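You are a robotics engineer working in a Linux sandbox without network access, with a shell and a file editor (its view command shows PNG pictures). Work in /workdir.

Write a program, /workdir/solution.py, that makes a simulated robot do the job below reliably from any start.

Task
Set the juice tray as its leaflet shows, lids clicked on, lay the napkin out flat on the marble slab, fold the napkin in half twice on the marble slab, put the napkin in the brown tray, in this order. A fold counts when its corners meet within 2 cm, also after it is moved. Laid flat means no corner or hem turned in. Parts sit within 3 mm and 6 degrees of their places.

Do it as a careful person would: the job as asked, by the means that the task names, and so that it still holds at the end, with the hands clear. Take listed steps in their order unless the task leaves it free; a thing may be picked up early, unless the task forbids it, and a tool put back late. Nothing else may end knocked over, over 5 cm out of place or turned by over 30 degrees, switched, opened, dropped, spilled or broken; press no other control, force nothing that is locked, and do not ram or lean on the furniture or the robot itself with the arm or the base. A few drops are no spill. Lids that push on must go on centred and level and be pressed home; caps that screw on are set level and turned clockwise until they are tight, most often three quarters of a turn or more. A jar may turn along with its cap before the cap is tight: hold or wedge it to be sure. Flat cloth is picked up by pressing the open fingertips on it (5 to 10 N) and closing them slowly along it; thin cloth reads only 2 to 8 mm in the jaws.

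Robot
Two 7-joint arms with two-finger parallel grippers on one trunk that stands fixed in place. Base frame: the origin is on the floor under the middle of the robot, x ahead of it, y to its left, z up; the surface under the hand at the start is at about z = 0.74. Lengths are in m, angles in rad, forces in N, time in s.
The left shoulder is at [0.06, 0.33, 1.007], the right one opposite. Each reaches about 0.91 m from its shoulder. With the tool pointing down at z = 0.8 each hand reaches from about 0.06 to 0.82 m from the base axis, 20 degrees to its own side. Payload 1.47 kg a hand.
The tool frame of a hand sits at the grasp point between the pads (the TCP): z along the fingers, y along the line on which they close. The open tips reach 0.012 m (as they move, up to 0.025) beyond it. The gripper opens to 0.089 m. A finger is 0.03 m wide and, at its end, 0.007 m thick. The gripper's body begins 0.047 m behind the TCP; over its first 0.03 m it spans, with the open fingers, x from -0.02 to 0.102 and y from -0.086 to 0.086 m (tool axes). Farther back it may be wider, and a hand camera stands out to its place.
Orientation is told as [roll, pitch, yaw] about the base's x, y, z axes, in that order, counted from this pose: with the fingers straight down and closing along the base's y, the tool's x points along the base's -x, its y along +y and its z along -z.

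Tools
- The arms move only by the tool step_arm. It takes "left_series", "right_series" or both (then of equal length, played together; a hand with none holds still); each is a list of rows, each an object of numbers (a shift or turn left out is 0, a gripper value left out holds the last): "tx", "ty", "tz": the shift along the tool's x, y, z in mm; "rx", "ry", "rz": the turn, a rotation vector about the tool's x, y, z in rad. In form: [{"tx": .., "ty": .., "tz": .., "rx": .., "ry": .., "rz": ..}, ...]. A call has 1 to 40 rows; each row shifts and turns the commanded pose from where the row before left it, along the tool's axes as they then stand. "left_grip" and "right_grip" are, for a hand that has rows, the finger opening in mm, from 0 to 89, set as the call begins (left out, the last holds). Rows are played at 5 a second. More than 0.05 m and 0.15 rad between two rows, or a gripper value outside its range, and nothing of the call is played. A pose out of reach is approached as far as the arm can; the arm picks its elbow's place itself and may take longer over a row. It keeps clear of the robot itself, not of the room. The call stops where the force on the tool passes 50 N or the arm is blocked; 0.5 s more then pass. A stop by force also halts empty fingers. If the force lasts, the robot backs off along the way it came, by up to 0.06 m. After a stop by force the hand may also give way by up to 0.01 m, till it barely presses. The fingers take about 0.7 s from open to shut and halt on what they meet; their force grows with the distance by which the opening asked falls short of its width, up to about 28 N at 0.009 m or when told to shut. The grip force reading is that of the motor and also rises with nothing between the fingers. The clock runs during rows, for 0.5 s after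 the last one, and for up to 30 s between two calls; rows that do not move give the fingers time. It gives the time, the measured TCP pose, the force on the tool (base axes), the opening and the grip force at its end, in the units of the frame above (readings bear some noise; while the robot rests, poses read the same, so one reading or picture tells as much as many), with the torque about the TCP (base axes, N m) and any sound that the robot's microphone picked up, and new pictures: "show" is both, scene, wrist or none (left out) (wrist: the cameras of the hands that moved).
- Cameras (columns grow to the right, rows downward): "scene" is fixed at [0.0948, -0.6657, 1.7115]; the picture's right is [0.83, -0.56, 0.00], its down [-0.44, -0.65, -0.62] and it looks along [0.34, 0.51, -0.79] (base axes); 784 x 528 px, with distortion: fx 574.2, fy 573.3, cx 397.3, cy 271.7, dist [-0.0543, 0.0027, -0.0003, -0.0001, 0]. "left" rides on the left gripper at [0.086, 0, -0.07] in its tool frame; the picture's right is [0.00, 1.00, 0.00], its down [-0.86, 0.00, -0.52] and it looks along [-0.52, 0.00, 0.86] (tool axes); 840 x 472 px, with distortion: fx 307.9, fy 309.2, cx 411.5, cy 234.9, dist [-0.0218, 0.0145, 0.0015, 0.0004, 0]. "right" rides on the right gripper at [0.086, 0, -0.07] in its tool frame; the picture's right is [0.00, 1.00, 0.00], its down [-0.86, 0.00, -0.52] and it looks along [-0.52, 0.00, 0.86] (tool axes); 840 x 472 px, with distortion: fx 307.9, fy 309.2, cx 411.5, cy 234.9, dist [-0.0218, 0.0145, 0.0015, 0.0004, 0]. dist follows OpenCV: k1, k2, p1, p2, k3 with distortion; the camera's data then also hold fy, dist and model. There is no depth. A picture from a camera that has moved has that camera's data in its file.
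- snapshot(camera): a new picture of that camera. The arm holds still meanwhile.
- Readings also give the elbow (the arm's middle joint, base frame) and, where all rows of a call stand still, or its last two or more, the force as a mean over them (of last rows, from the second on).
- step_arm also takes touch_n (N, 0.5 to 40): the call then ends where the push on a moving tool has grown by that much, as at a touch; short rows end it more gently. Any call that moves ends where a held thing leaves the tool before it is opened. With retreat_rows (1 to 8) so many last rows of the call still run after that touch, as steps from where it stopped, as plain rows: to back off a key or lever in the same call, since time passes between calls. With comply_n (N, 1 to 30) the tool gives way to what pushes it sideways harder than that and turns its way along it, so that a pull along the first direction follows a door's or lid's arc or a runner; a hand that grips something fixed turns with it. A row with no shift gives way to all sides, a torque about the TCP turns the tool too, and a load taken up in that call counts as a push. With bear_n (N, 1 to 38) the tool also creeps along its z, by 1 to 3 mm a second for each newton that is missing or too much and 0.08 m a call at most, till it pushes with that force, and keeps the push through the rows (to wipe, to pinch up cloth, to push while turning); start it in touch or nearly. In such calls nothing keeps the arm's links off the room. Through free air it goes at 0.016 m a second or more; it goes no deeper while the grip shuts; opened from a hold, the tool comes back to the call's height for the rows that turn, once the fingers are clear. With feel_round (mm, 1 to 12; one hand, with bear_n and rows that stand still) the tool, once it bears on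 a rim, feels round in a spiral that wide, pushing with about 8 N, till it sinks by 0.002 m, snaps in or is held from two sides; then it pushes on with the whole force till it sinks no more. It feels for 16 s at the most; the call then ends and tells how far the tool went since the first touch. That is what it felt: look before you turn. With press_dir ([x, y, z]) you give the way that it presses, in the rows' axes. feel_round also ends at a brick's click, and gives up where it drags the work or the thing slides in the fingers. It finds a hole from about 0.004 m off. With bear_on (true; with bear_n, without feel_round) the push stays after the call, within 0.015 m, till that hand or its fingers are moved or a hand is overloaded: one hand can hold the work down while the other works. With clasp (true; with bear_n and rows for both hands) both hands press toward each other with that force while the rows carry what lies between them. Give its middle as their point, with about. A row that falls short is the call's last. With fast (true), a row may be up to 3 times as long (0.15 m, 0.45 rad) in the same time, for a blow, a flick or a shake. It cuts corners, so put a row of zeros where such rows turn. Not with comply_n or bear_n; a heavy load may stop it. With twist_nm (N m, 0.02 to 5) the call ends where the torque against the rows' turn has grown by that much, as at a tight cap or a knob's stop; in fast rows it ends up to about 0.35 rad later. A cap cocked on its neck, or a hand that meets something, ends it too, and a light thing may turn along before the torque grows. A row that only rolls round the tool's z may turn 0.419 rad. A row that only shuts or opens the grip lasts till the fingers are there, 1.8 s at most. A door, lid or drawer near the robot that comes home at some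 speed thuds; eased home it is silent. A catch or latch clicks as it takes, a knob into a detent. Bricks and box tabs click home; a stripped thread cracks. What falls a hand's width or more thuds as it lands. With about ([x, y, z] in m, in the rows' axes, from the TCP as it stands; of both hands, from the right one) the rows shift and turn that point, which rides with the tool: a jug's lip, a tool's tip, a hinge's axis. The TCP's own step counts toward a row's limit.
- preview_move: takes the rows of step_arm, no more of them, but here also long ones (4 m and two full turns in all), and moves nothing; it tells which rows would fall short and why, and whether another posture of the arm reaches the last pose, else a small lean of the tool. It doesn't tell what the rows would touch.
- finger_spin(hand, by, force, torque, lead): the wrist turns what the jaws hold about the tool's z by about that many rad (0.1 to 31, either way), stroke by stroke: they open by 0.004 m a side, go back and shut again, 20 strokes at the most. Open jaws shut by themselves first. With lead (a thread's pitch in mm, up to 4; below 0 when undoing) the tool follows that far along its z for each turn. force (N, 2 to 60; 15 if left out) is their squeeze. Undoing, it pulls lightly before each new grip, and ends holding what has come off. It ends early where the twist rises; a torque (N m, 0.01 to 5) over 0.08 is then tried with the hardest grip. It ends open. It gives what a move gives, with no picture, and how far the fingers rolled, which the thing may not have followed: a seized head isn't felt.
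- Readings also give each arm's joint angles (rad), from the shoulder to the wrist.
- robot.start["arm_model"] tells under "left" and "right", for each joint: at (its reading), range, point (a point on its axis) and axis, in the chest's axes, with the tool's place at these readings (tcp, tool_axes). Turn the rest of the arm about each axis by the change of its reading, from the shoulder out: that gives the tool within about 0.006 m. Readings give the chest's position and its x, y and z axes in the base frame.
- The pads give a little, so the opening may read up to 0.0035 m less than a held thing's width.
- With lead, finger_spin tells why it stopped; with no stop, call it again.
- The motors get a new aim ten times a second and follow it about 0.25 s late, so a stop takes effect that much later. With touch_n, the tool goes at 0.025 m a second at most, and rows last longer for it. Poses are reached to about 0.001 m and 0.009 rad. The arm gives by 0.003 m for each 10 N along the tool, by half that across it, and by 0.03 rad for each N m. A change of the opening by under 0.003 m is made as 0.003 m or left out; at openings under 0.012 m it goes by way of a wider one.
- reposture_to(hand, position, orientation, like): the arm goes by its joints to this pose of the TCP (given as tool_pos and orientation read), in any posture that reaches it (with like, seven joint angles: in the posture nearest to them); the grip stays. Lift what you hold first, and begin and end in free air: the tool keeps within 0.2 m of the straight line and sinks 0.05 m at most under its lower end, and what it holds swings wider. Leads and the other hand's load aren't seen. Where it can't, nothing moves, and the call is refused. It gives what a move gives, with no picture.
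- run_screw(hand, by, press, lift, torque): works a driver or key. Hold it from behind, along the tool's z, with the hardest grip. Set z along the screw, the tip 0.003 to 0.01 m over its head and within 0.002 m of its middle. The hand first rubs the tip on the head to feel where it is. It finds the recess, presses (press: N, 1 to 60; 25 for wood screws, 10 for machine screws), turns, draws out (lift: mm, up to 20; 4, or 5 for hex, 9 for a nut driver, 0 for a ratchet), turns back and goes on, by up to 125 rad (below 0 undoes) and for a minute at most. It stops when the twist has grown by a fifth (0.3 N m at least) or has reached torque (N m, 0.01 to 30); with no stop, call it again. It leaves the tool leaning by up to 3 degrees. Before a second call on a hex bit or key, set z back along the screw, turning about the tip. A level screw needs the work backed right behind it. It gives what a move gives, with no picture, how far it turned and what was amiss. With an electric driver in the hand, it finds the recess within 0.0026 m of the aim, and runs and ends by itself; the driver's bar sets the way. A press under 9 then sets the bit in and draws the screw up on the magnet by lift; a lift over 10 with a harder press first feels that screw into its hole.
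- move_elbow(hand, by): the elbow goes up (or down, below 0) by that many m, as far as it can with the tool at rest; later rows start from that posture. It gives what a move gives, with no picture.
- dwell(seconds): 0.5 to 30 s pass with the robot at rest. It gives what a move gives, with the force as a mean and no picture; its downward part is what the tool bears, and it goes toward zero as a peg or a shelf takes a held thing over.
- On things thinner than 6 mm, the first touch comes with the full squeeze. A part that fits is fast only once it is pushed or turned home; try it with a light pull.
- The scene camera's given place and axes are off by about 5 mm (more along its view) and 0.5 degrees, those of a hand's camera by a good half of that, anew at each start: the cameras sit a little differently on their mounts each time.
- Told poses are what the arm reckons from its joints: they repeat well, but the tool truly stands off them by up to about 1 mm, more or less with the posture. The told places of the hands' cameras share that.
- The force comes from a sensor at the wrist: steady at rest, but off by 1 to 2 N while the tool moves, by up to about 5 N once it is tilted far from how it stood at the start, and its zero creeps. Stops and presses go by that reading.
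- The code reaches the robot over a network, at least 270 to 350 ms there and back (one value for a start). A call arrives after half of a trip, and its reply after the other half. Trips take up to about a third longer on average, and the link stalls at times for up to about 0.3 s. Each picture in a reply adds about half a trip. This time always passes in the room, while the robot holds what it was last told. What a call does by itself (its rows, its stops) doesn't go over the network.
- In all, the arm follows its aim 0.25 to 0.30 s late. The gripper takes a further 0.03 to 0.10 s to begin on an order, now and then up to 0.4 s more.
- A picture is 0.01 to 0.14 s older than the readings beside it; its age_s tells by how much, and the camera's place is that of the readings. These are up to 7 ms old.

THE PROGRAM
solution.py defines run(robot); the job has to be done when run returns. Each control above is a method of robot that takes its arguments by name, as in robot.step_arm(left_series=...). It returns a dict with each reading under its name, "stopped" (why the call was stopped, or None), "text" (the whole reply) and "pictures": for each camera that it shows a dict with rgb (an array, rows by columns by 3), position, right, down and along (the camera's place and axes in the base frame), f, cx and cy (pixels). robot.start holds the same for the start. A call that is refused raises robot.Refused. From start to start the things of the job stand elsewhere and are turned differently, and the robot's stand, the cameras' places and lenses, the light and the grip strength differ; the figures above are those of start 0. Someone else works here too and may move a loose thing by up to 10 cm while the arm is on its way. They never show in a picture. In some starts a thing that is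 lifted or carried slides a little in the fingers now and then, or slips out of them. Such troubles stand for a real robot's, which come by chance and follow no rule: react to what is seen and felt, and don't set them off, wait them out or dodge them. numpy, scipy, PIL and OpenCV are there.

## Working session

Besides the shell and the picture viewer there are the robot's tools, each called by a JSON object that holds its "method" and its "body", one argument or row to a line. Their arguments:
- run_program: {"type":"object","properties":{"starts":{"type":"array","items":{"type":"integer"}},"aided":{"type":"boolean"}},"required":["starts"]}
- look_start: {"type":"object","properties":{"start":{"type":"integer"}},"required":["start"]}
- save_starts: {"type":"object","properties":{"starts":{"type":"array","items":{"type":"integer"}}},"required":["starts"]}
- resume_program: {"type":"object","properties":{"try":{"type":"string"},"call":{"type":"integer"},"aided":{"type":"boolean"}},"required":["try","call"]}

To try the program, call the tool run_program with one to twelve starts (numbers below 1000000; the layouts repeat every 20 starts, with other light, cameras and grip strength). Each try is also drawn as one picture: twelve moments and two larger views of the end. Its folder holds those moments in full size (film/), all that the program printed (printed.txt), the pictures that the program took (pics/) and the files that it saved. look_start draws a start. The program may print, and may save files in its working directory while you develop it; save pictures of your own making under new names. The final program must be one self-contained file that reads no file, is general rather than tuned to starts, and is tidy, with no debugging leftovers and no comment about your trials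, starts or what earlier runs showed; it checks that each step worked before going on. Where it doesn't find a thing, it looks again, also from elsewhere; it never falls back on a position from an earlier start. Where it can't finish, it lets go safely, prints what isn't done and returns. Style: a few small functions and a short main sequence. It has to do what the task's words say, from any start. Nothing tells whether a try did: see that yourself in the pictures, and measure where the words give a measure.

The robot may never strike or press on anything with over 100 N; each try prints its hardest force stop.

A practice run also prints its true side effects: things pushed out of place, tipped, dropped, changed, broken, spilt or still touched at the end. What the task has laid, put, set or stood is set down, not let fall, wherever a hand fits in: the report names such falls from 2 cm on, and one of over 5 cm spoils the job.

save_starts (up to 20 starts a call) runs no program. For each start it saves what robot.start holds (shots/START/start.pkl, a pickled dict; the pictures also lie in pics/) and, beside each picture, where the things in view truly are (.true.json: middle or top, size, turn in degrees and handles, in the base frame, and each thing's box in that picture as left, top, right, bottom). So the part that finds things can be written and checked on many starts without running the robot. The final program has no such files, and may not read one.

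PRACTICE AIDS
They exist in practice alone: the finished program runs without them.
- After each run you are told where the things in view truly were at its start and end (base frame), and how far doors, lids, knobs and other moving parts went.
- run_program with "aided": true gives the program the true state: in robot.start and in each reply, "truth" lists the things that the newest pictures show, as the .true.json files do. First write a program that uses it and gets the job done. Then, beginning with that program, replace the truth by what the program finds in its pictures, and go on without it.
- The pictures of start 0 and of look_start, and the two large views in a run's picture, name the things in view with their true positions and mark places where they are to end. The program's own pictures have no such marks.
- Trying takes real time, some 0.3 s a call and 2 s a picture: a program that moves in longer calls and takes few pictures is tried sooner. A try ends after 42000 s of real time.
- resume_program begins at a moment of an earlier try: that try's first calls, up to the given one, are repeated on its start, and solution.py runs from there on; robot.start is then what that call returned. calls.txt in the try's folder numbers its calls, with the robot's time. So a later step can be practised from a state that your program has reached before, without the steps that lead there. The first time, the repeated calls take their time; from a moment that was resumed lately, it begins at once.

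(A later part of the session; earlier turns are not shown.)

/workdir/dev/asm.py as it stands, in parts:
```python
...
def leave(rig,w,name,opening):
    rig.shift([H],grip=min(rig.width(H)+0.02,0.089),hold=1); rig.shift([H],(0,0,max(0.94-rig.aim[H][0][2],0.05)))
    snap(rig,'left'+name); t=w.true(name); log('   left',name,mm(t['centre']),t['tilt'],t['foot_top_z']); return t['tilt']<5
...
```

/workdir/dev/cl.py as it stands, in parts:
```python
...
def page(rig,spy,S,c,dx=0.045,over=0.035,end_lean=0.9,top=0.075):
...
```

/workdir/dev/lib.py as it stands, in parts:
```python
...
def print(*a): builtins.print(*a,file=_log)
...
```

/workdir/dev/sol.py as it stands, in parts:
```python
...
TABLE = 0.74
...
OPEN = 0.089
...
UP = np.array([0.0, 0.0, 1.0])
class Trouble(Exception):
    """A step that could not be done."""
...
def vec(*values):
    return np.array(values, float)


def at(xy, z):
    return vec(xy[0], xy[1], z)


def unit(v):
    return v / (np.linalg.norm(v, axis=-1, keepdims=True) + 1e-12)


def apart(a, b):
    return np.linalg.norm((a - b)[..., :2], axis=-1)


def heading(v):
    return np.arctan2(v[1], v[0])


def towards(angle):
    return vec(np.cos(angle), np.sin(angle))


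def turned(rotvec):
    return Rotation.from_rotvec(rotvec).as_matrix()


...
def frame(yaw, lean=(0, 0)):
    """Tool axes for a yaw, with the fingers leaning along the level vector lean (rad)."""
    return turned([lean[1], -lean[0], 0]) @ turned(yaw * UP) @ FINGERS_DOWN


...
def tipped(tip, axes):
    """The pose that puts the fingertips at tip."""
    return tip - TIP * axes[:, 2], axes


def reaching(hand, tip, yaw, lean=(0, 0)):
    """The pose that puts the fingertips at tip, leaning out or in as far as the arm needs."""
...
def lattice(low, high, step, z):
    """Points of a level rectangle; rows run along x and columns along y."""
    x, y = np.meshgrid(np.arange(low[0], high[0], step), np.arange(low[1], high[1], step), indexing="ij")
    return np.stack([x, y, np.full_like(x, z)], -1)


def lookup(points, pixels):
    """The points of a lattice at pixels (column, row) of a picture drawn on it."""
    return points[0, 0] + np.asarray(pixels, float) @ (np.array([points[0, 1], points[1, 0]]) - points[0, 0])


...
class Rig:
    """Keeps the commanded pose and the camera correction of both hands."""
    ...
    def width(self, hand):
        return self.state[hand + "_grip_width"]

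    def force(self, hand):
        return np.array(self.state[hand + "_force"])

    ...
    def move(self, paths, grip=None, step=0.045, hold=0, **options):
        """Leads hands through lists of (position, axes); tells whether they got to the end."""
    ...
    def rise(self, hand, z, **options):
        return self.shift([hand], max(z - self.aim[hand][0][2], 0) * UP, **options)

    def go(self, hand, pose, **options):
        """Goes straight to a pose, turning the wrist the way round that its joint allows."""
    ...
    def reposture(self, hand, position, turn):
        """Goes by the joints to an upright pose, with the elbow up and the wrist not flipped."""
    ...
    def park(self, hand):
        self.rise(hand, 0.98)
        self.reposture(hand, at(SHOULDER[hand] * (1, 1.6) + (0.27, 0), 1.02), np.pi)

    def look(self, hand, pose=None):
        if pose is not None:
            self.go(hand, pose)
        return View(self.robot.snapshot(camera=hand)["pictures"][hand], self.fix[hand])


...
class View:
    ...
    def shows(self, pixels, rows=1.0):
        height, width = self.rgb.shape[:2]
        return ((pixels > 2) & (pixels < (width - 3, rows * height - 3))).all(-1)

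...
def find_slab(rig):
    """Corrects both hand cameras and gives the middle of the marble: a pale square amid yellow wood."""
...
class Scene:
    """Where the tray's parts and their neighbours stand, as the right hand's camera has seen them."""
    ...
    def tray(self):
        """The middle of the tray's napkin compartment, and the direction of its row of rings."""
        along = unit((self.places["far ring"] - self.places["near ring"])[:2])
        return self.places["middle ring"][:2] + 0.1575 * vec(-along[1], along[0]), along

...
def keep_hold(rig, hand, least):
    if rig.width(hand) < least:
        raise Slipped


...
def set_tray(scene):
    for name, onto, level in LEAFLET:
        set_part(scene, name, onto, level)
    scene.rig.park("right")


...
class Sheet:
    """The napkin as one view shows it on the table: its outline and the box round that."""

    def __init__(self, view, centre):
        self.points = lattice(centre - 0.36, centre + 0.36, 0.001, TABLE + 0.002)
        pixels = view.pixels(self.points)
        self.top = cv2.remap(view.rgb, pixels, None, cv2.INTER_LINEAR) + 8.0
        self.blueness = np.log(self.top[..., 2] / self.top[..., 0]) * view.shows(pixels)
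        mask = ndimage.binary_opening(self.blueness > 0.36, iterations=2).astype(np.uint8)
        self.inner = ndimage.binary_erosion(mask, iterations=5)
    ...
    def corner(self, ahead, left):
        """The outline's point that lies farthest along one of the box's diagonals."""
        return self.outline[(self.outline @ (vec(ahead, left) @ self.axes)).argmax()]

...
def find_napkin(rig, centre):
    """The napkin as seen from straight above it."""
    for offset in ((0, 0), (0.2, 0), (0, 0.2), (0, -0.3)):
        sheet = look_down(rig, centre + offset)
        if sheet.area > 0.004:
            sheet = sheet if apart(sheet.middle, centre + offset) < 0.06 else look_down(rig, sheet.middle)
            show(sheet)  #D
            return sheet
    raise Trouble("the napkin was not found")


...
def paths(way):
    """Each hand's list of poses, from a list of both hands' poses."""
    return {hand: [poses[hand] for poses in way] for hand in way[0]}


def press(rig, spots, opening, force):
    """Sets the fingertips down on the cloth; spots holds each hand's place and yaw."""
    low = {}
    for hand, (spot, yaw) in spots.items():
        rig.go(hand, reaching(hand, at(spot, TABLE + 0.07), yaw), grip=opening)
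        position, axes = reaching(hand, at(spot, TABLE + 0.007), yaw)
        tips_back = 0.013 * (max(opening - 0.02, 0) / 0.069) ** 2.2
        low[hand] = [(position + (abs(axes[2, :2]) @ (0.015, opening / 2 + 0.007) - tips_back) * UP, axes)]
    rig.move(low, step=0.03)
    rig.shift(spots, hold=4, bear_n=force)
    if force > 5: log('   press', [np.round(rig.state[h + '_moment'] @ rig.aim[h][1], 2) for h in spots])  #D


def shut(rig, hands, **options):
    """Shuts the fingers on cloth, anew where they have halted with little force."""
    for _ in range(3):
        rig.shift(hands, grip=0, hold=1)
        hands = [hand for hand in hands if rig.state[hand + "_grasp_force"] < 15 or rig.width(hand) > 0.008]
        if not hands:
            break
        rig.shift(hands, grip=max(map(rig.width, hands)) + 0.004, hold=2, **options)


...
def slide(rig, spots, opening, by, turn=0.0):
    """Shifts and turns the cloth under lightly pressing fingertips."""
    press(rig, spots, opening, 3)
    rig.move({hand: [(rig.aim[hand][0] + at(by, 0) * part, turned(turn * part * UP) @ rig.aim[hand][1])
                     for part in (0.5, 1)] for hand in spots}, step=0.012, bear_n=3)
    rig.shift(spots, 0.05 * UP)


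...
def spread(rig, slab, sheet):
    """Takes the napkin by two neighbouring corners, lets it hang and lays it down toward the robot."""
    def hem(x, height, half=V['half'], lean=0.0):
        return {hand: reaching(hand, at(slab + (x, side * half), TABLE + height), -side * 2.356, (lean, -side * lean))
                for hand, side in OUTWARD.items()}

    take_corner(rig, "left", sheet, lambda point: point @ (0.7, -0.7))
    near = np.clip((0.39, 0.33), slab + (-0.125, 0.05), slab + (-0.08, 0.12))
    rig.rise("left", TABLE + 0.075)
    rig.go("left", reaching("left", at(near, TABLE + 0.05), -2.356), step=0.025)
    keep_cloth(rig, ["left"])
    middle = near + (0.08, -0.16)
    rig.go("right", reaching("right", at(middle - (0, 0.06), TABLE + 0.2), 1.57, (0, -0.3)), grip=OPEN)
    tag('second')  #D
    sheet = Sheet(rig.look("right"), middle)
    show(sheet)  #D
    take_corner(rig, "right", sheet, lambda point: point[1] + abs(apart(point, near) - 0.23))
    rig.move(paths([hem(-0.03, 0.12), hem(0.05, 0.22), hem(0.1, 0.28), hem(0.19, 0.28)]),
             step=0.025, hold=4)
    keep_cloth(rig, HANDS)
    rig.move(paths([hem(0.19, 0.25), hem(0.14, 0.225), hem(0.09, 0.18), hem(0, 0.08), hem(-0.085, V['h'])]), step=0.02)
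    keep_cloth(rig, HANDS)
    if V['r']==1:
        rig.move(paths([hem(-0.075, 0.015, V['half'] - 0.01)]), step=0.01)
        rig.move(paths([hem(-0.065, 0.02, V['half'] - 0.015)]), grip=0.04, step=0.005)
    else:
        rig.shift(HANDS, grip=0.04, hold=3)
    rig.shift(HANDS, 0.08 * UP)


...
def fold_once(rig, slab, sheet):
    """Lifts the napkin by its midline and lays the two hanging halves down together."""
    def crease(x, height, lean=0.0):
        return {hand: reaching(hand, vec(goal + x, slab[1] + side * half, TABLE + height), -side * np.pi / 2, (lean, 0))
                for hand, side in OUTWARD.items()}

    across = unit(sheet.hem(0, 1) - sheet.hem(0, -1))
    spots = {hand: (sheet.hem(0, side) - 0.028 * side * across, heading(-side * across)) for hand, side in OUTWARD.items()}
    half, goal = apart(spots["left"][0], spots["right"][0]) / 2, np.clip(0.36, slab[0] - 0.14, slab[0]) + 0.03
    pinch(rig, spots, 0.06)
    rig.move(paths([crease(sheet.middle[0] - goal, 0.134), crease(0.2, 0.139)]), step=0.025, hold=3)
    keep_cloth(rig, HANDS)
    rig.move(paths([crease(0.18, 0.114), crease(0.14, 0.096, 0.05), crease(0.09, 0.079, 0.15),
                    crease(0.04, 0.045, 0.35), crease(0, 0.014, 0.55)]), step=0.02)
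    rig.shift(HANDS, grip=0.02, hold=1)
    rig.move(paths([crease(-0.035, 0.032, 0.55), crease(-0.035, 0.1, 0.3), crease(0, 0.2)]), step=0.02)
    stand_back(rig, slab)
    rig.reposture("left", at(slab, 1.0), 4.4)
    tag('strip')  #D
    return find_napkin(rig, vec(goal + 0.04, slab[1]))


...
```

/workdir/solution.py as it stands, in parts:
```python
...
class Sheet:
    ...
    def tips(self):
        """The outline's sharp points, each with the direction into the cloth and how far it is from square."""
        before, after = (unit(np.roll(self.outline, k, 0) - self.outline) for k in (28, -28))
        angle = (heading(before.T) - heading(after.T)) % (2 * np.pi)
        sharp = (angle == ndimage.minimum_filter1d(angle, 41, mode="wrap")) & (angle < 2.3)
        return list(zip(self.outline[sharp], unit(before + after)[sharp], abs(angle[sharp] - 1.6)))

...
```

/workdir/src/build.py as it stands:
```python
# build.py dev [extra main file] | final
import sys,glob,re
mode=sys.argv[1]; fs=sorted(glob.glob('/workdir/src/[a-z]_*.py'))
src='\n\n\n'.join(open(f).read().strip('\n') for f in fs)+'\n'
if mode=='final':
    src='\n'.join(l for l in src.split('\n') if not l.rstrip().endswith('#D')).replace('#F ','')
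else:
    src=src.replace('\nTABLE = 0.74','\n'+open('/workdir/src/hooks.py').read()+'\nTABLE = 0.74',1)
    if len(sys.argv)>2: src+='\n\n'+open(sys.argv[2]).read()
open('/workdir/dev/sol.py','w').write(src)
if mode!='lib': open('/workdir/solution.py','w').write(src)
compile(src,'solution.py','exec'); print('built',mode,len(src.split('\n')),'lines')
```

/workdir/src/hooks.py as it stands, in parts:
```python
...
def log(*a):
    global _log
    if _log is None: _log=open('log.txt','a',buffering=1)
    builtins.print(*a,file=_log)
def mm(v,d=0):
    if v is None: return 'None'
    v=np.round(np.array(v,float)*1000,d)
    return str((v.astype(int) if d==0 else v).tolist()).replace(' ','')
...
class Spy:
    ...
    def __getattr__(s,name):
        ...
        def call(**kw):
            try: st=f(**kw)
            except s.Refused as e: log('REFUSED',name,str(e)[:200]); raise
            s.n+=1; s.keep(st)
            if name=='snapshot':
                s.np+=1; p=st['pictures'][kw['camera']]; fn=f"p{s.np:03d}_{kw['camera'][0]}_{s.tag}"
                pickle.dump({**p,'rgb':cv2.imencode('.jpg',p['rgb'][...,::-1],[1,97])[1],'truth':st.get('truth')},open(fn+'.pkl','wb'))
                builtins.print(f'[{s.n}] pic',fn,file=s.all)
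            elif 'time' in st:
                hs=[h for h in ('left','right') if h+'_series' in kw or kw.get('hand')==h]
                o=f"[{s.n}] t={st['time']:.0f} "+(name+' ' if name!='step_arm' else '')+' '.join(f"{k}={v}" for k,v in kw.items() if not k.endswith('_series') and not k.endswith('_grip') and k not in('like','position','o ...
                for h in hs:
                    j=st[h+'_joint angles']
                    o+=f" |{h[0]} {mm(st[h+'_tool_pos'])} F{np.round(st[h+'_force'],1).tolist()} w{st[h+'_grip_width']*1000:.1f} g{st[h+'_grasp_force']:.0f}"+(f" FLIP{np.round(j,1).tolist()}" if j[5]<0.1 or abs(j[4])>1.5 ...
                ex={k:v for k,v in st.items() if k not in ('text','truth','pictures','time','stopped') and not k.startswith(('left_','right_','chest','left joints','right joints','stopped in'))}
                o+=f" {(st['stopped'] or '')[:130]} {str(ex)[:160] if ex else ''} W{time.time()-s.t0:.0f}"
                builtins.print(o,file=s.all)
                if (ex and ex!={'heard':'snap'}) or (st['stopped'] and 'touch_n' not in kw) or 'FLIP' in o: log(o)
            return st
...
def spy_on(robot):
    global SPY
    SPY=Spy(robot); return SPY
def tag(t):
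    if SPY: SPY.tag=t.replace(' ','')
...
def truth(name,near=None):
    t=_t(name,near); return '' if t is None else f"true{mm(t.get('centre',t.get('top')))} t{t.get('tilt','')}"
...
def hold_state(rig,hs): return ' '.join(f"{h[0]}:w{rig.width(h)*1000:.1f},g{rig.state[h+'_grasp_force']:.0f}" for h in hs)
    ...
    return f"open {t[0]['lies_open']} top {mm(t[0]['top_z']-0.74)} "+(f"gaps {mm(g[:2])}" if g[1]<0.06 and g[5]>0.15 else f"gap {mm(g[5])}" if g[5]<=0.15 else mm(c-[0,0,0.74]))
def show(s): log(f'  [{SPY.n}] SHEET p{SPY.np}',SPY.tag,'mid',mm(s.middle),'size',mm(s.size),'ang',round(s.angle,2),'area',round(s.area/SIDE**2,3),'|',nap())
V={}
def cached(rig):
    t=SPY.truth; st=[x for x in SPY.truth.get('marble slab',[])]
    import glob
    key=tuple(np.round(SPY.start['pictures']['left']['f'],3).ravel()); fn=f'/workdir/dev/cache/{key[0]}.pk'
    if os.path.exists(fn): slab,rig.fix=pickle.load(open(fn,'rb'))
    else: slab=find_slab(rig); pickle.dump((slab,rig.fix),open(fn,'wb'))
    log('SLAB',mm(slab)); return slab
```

View /workdir/dev/m1.png

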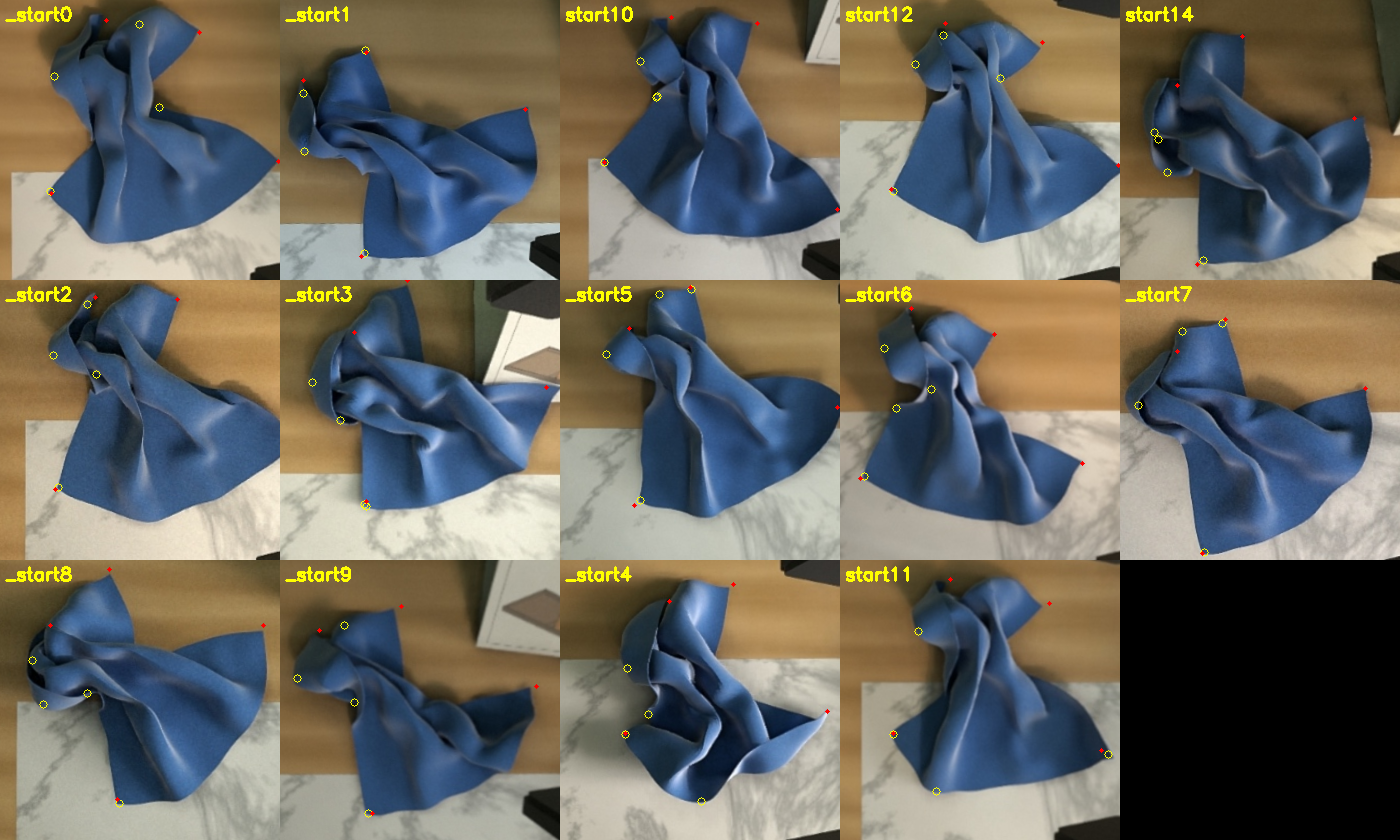

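```bash
cd /workdir; cat > src/d_napkin.py <<'EOF'
# ---------------------------------------------------------------- seeing the napkin

SIDE = 0.273
JUT = 0.035                       # how far a folded end is slid out over the table's edge
HANDS = ("left", "right")
OUTWARD = {"left": 1, "right": -1}


class Sheet:
    """The napkin as one view shows it on the table: its outline and the box round that."""

    def __init__(self, view, centre):
        self.points = lattice(centre - 0.36, centre + 0.36, 0.001, TABLE + 0.002)
        pixels = view.pixels(self.points)
        self.top = cv2.remap(view.rgb, pixels, None, cv2.INTER_LINEAR) + 8.0
        self.blueness = np.log(self.top[..., 2] / self.top[..., 0]) * view.shows(pixels)
        mask = ndimage.binary_opening(self.blueness > 0.36, iterations=2).astype(np.uint8)
        contours = cv2.findContours(mask, cv2.RETR_EXTERNAL, cv2.CHAIN_APPROX_NONE)[0]
        contour = max(contours, key=cv2.contourArea, default=np.zeros((1, 1, 2), np.int32))
        self.outline = lookup(self.points, contour[:, 0])[:, :2]
        self.share = 1e-6 * cv2.contourArea(contour) / SIDE ** 2
        self.angle = np.radians((45 - cv2.minAreaRect(contour)[2]) % 90 - 45)
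        self.axes = np.array([towards(self.angle), towards(self.angle + np.pi / 2)])
        local = self.outline @ self.axes.T
        self.size, self.middle = np.ptp(local, axis=0), (local.min(0) + local.max(0)) / 2 @ self.axes

    def corner(self, ahead, left):
        """The outline's point that lies farthest along one of the box's diagonals."""
        return self.outline[(self.outline @ (vec(ahead, left) @ self.axes)).argmax()]

    def end(self, left):
        """The middle between the two left corners, or the two right ones."""
        return (self.corner(1, left) + self.corner(-1, left)) / 2

    def sides(self):
        """The lengths of the far, right, near and left side."""
        corners = np.array([self.corner(*way) for way in ((1, 1), (1, -1), (-1, -1), (-1, 1))])
        return apart(corners, np.roll(corners, -1, 0))

    def tips(self):
        """The outline's sharp points, each with the direction into the cloth and how far it is from square."""
        def spokes(reach):
            before, after = (unit(np.roll(self.outline, k, 0) - self.outline) for k in (reach, -reach))
            return (heading(before.T) - heading(after.T)) % (2 * np.pi), unit(before + after)

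        (angle, inward), (wide, _) = spokes(26), spokes(52)
        sharp = (angle == ndimage.minimum_filter1d(angle, 41, mode="wrap")) & (angle < 2.8)
        return list(zip(self.outline[sharp], inward[sharp], (abs(angle - 1.6) + abs(wide - 1.6))[sharp]))

    def is_folded(self, depth, width):
        return (abs(self.size - (depth, width)) < 0.016).all() and self.share * SIDE ** 2 > 0.88 * self.size.prod()


def look_down(rig, centre):
    rig.rise("left", 0.88)
    rig.go("left", reaching("left", at(centre - (0, 0.05), TABLE + 0.215), 4.71, (0, 0.45)), grip=OPEN)
    return Sheet(rig.look("left"), centre)


def table_edge(rig, slab):
    """The y at which the wood ends, to the left of the slab."""
    sheet = look_down(rig, slab + (0, 0.2))
    profile, y = np.median(sheet.blueness[220:500], 0), sheet.points[0, :, 1]
    return y[(ndimage.gaussian_filter1d(profile, 2, order=1) * (abs(y - slab[1] - 0.28) < 0.1)).argmax()]


# ---------------------------------------------------------------- handling cloth

def paths(way):
    """Each hand's list of poses, from a list of both hands' poses."""
    return {hand: [poses[hand] for poses in way] for hand in way[0]}


def sideways(x, y, height, lean):
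    """A pose of the left hand with its fingers leaning along y."""
    return tipped(vec(x, y, TABLE + height), frame(np.pi, (0, lean)))


def press(rig, spots, opening, force):
    """Sets the fingertips down on the cloth; spots holds each hand's place and yaw."""
    low = {}
    for hand, (spot, yaw) in spots.items():
        rig.go(hand, reaching(hand, at(spot, TABLE + 0.07), yaw), grip=opening)
        position, axes = reaching(hand, at(spot, TABLE + 0.007), yaw)
        tips_back = 0.013 * (max(opening - 0.02, 0) / 0.069) ** 2.2
        low[hand] = [(position + (abs(axes[2, :2]) @ (0.015, opening / 2 + 0.007) - tips_back) * UP, axes)]
    rig.move(low, step=0.03)
    rig.shift(spots, hold=4, bear_n=force)


def shut(rig, hands, **options):
    """Shuts the fingers on cloth, anew where they have halted with little force."""
    for _ in range(3):
        rig.shift(hands, grip=0, hold=1)
        log('   shut', hold_state(rig, hands))  #D
        hands = [hand for hand in hands if rig.state[hand + "_grasp_force"] < 15 or rig.width(hand) > 0.008]
        if not hands:
            break
        rig.shift(hands, grip=max(map(rig.width, hands)) + 0.004, hold=2, **options)


def keep_cloth(rig, hands):
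    for hand in hands:
        keep_hold(rig, hand, 0.0005)


def pinch(rig, spots, opening):
    press(rig, spots, opening, 8)
    rig.shift(spots, grip=0.0045, hold=2, bear_n=8)
    shut(rig, list(spots), bear_n=3)
    rig.shift(spots, 0.02 * UP, step=0.01)
    keep_cloth(rig, spots)


def slide(rig, spots, opening, shifts, turn=0.0):
    """Shifts and turns the cloth under lightly pressing fingertips."""
    press(rig, spots, opening, 3)
    rig.move({hand: [(rig.aim[hand][0] + at(shift, 0) * part, turned(turn * part * UP) @ rig.aim[hand][1])
                     for part in (0.25, 0.5, 0.75, 1)] for hand, shift in zip(spots, shifts)}, step=0.012, bear_n=3)
    rig.shift(spots, 0.05 * UP)


def set_down(rig, hand):
    """Lowers whatever a hand still holds, opens it and lifts it clear."""
    if 0.0005 < rig.width(hand) < 0.06 and rig.state[hand + "_grasp_force"] > 10:
        rig.shift([hand], min(TABLE + 0.05 - rig.aim[hand][0][2], 0) * UP, touch_n=4)
    rig.shift([hand], grip=min(rig.width(hand) + 0.03, OPEN), hold=2)
    rig.rise(hand, 0.86)


# ---------------------------------------------------------------- the napkin's steps

class Napkin:
    """The steps of the napkin's work, each with the check of what it should leave."""

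    def __init__(self, rig, slab, tray):
        self.rig, self.slab, self.tray = rig, slab, tray
        rig.reposture("left", at(slab, 1.0), 4.4)
        tag('edge')  #D
        self.edge = table_edge(rig, slab)
        log('   EDGE', mm(self.edge - slab[1]))  #D
        self.spreads, self.drags, self.turned_round = 0, 4, False
        self.find(slab + (0.2, 0.05))

    def find(self, centre):
        """Looks at the napkin from straight above, with the right hand out of the way."""
        if self.rig.aim["right"][0][1] > self.slab[1] - 0.35:
            self.rig.rise("right", 0.86)
            self.rig.go("right", (at(self.slab * (0, 1) + (0.36, -0.45), 1.0), frame(1.9)))
        for place in (centre, self.slab, self.slab + (0.2, 0), self.slab + (0, 0.2), self.tray):
            self.sheet = look_down(self.rig, place)
            if self.sheet.share > 0.05:
                if apart(self.sheet.middle, place) > 0.06:
                    self.sheet = look_down(self.rig, self.sheet.middle)
                show(self.sheet)  #D
                return
        raise Trouble("the napkin was not found")

    def take_corner(self, hand, sheet, cost, opening):
        """Pinches the sharp point of the outline that costs least; gives that point."""
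        point, inward, _ = min(sheet.tips(), key=lambda tip: cost(tip[0]) + 0.06 * tip[2])
        log('   corner', hand, mm(point), round(_, 2))  #D
        yaw = heading(inward) - OUTWARD[hand] * np.pi / 2
        pinch(self.rig, {hand: (point + (0.01 + opening / 2) * inward, yaw)}, opening)
        return point

    def spread(self):
        """Takes the napkin by two neighbouring corners, lets it hang and lays it down toward the robot."""
        def hem(x, height):
            return {hand: reaching(hand, at(self.slab + (x, 0.015 + 0.1 * side), TABLE + height), -2.356 * side)
                    for hand, side in OUTWARD.items()}

        rig, near = self.rig, np.clip((0.39, 0.33), self.slab + (-0.125, 0.05), self.slab + (-0.08, 0.12))
        bias = towards(-np.pi / 4 + 1.7 * self.spreads)
        self.spreads, self.drags = self.spreads + 1, 0
        point = self.take_corner("left", self.sheet, lambda point: point @ bias / self.spreads, 0.05)
        rig.rise("left", TABLE + 0.075)
        if unit(point - self.sheet.middle) @ unit(near - self.sheet.middle) < 0.5:
            for offset, height in (((0.08, 0), 0.35), ((0.16, -0.08), 0.35), ((0.16, -0.08), 0.29)):
                rig.go("left", reaching("left", at(self.slab + offset, TABLE + height), -2.356), step=0.03)
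        rig.go("left", reaching("left", at(near, TABLE + 0.05), -2.356), step=0.025)
        keep_cloth(rig, ["left"])
        rig.go("right", reaching("right", at(near + (0.08, -0.22), TABLE + 0.2), 1.57, (0, -0.3)), grip=OPEN)
        tag('second')  #D
        sheet = Sheet(rig.look("right"), near)
        show(sheet)  #D
        self.take_corner("right", sheet, lambda point: point[1] + abs(apart(point, near) - 0.23), 0.06)
        rig.move(paths([hem(-0.03, 0.12), hem(0.05, 0.22), hem(0.1, 0.28), hem(0.17, 0.28)]), step=0.025, hold=4)
        log('   hang', hold_state(rig, HANDS))  #D
        keep_cloth(rig, HANDS)
        rig.move(paths([hem(0.17, 0.25), hem(0.12, 0.225), hem(0.07, 0.18), hem(-0.02, 0.085), hem(-0.11, 0.045)]), step=0.02)
        rig.shift(HANDS, grip=0.04, hold=3)
        rig.shift(HANDS, 0.08 * UP)

    def smooth(self):
        """Draws two corners apart and away, which rolls out the ridges and brings the napkin onto the slab."""
        sheet, off = self.sheet, self.slab - self.sheet.middle
        ahead = 1 if off[0] > -0.02 else -1
        slack = np.clip(SIDE - 0.004 - sheet.sides()[1 - ahead], 0, 0.04)
        shift = vec(ahead * max(abs(off[0]), 0.03), np.clip(off[1], -0.02, 0.02))
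        spots = {hand: (sheet.corner(ahead, side) - (0.025 * ahead, 0.028 * side) @ sheet.axes, -side * np.pi / 2)
                 for hand, side in OUTWARD.items()}
        slide(self.rig, spots, 0.02, [shift + side * slack / 2 * sheet.axes[1] for side in OUTWARD.values()])
        self.drags += 1

    def lay_flat(self):
        if self.sheet.share > 0.72 and self.drags < 4:
            self.smooth()
        else:
            self.spread()
        return self.slab

    def is_flat(self):
        sheet = self.sheet
        return sheet.sides().min() > SIDE - 0.014 and sheet.share > 0.96 and abs(sheet.outline - self.slab).max() < 0.175

    def fold_once(self):
        """Lifts the napkin by its midline and lays the two hanging halves down together."""
        def crease(x, height, lean=0.0):
            return {hand: reaching(hand, at(goal + (x, side * half), TABLE + height), -side * np.pi / 2, (lean, 0))
                    for hand, side in OUTWARD.items()}

        rig, across = self.rig, unit(self.sheet.end(1) - self.sheet.end(-1))
        spots = {hand: (self.sheet.end(side) - 0.028 * side * across, heading(-side * across)) for hand, side in OUTWARD.items()}
        half, goal = apart(spots["left"][0], spots["right"][0]) / 2, vec(max(0.35, self.slab[0] - 0.145) + 0.03, self.slab[1])
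        pinch(rig, spots, 0.06)
        rig.move(paths([crease(self.sheet.middle[0] - goal[0], 0.134), crease(0.2, 0.139)]), step=0.025, hold=3)
        keep_cloth(rig, HANDS)
        rig.move(paths([crease(0.18, 0.114), crease(0.14, 0.096, 0.05), crease(0.09, 0.079, 0.15),
                        crease(0.04, 0.045, 0.35), crease(0, 0.014, 0.55)]), step=0.02)
        rig.shift(HANDS, grip=0.02, hold=1)
        rig.move(paths([crease(-0.035, 0.032, 0.55), crease(-0.035, 0.1, 0.3), crease(0, 0.2)]), step=0.02)
        rig.reposture("right", at(self.slab * (0, 1) + (0.36, -0.45), 1.05), 1.5)
        rig.reposture("left", at(self.slab, 1.0), 4.4)
        return goal + (0.04, 0)

    def is_strip(self):
        return self.sheet.is_folded(SIDE / 2 + 0.002, SIDE)

    def juts(self):
        return abs(self.sheet.end(1)[1] - self.edge - JUT + 0.004) < 0.012 and abs(self.sheet.angle) < 0.07

    def slide_strip(self):
        """Slides the strip till its left end juts out over the table's edge."""
        sheet, self.turned_round = self.sheet, False
        spot = sheet.end(-1) + min(SIDE - 0.06, self.edge - 0.03 - sheet.end(-1)[1]) * sheet.axes[1]
        goal = vec(max(0.35, self.slab[0] - 0.155) + SIDE / 4, self.edge + JUT - SIDE + apart(spot, sheet.end(-1)))
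        slide(self.rig, {"left": (spot, sheet.angle - np.pi / 2)}, 0.075, [goal - spot], -sheet.angle)
        return vec(goal[0], self.edge - 0.1)

    def fold_again(self):
        """Takes the strip's jutting end by its faces and turns it over like a page."""
        rig, far = self.rig, self.sheet.corner(1, -1)
        start = vec(self.sheet.corner(1, 1)[0] - 0.045, self.edge + 0.008)
        goal = vec(far[0] - 0.045, 2 * self.sheet.end(-1)[1] + SIDE - 0.003 - start[1])
        rig.go("left", sideways(start[0], start[1] + 0.05, 0.1, -0.6))
        rig.move({"left": [sideways(start[0], start[1] + 0.045, 0, -1.5), sideways(*start, 0.002, -1.5)]}, grip=0.06)
        rig.shift(["left"], grip=0.012, hold=1)
        shut(rig, ["left"])
        keep_cloth(rig, ["left"])
        way = ((0.02, 0.02, -1.2), (0.12, 0.05, -0.8), (0.3, 0.075, -0.3), (0.55, 0.075, 0.15), (0.8, 0.05, 0.55),
               (0.95, 0.027, 0.8), (1, 0.015, 0.9))
        rig.move({"left": [sideways(*(start + part * (goal - start)), height, lean) for part, height, lean in way]},
                 step=0.02, touch_n=12)
        log('   paged', hold_state(rig, ["left"]), rig.force("left"))  #D
        rig.shift(["left"], grip=0.012, hold=2)
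        rig.move({"left": [sideways(*(goal - (0, 0.035)), 0.018, 0.9), sideways(*(goal - (0, 0.05)), 0.1, 0.3)]}, step=0.015)
        return goal + (-0.023, 0.04)

    def is_packet(self):
        return self.sheet.is_folded(SIDE / 2 + 0.004, SIDE / 2 + 0.002)

    def slide_packet(self):
        """Slides and turns the packet till its open end juts out over the table's edge."""
        sheet, goal = self.sheet, vec(max(0.36, self.slab[0] - 0.1), self.edge + JUT - SIDE / 4)
        turn = -sheet.angle - np.pi * (not self.turned_round)
        slide(self.rig, {"left": (sheet.middle, sheet.angle - np.pi / 2)}, 0.075, [goal - sheet.middle], turn)
        self.turned_round = True
        return goal

    def put_in_tray(self):
        """Scoops up the packet's jutting end, takes it by its faces and lays the packet into the tray."""
        rig, x, edge, (to_x, to_y) = self.rig, self.sheet.corner(-1, 1)[0] + 0.052, self.edge, self.tray - (0.016, 0)
        rig.go("left", sideways(x, edge + 0.06, 0.1, -0.6))
        rig.move({"left": [sideways(x, edge + 0.05, -0.012, -1.65), sideways(x, edge + 0.002, -0.012, -1.65)]}, grip=0.054)
        rig.move({"left": [sideways(x, edge + 0.008, -0.002, -1.65), sideways(x, edge + 0.012, 0.02, -1.6)]}, step=0.008)
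        rig.move({"left": [sideways(x, edge + 0.012, 0.008, -1.55)]}, grip=0.012, hold=1)
        shut(rig, ["left"])
        keep_cloth(rig, ["left"])
        rig.move({"left": [sideways(x, edge + 0.008, 0.03, -1.3), sideways(x, edge - 0.02, 0.08, -0.8),
                           sideways(x, edge - 0.06, 0.16, -0.3), sideways(to_x, to_y - 0.07, 0.16, -0.3)]}, step=0.025)
        keep_cloth(rig, ["left"])
        way = ((-0.065, 0.121, -0.3), (-0.04, 0.096, -0.45), (0, 0.061, -0.65), (0.035, 0.022, -0.75))
        rig.move({"left": [sideways(to_x, to_y + y, height, lean) for y, height, lean in way]}, step=0.015, touch_n=12)
        log('   laid', hold_state(rig, ["left"]), rig.force("left"))  #D
        rig.shift(["left"], grip=rig.width("left") + 0.014, hold=2)
        rig.move({"left": [sideways(to_x, to_y + 0.07, 0.035, -0.75), sideways(to_x, to_y + 0.09, 0.1, -0.4),
                           sideways(to_x, to_y + 0.09, 0.22, 0)]}, step=0.015)
        return self.tray

    def is_in_tray(self):
        return self.is_packet() and abs(self.sheet.outline - self.tray).max() < 0.105


def do_napkin(rig, slab, tray):
    """Takes the steps in turn; a step that has changed nothing is repeated, a spoilt fold begun anew."""
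    napkin, stage = Napkin(rig, slab, tray), 0
    steps = ((napkin.lay_flat, napkin.is_flat), (napkin.fold_once, napkin.is_strip),
             (napkin.slide_strip, lambda: napkin.is_strip() and napkin.juts()), (napkin.fold_again, napkin.is_packet),
             (napkin.slide_packet, lambda: napkin.is_packet() and napkin.juts()), (napkin.put_in_tray, napkin.is_in_tray))
    for _ in range(V.get('rounds', 45)):
        step, done = steps[stage]
        try:
            log('STEP', step.__name__, f"t={rig.state['time']:.0f}")  #D
            place = step()
        except Slipped:
            log('   SLIPPED', hold_state(rig, HANDS))  #D
            print("The fingers lost the napkin or did not get it.")
            for hand in HANDS:
                set_down(rig, hand)
            place = slab
        tag(step.__name__)  #D
        napkin.find(place)
        while stage >= 0 and not steps[stage][1]():
            stage -= 1
        stage += 1
        if stage == len(steps):
            return
    raise Trouble("the napkin is not folded and in the tray")
EOF
cat > src/z_main.py <<'EOF'
def run(robot):
    robot = spy_on(robot)  #D
    rig = Rig(robot)
    try:
        scene = Scene(rig, find_slab(rig))
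        log('SLAB', mm(scene.slab), truth('marble slab'))  #D
        set_tray(scene)
        do_napkin(rig, scene.slab, scene.tray()[0])
        print("The tray is set and the folded napkin lies in it.")
    except (Trouble, robot.Refused) as trouble:
        log(traceback.format_exc()[-400:])  #D
        print(f"Not finished: {trouble}; the steps after that are not done either.")
        for hand in HANDS:
            set_down(rig, hand)
    for hand in HANDS:
        rig.park(hand)
    log('END', f"t={rig.state['time']:.0f}")  #D
EOF
python - <<'EOF'
p='/workdir/src/hooks.py'; s=open(p).read()
s=s[:s.index('def cached(rig)')]
s=s.replace('round(s.area/SIDE**2,3)','round(s.share,3),"sides",mm(s.sides())').replace('V={}',"V={'rounds':12}")
open(p,'w').write(s)
EOF
rm -r dev/cache; python src/build.py dev
```

```text
built dev 1101 lines
```

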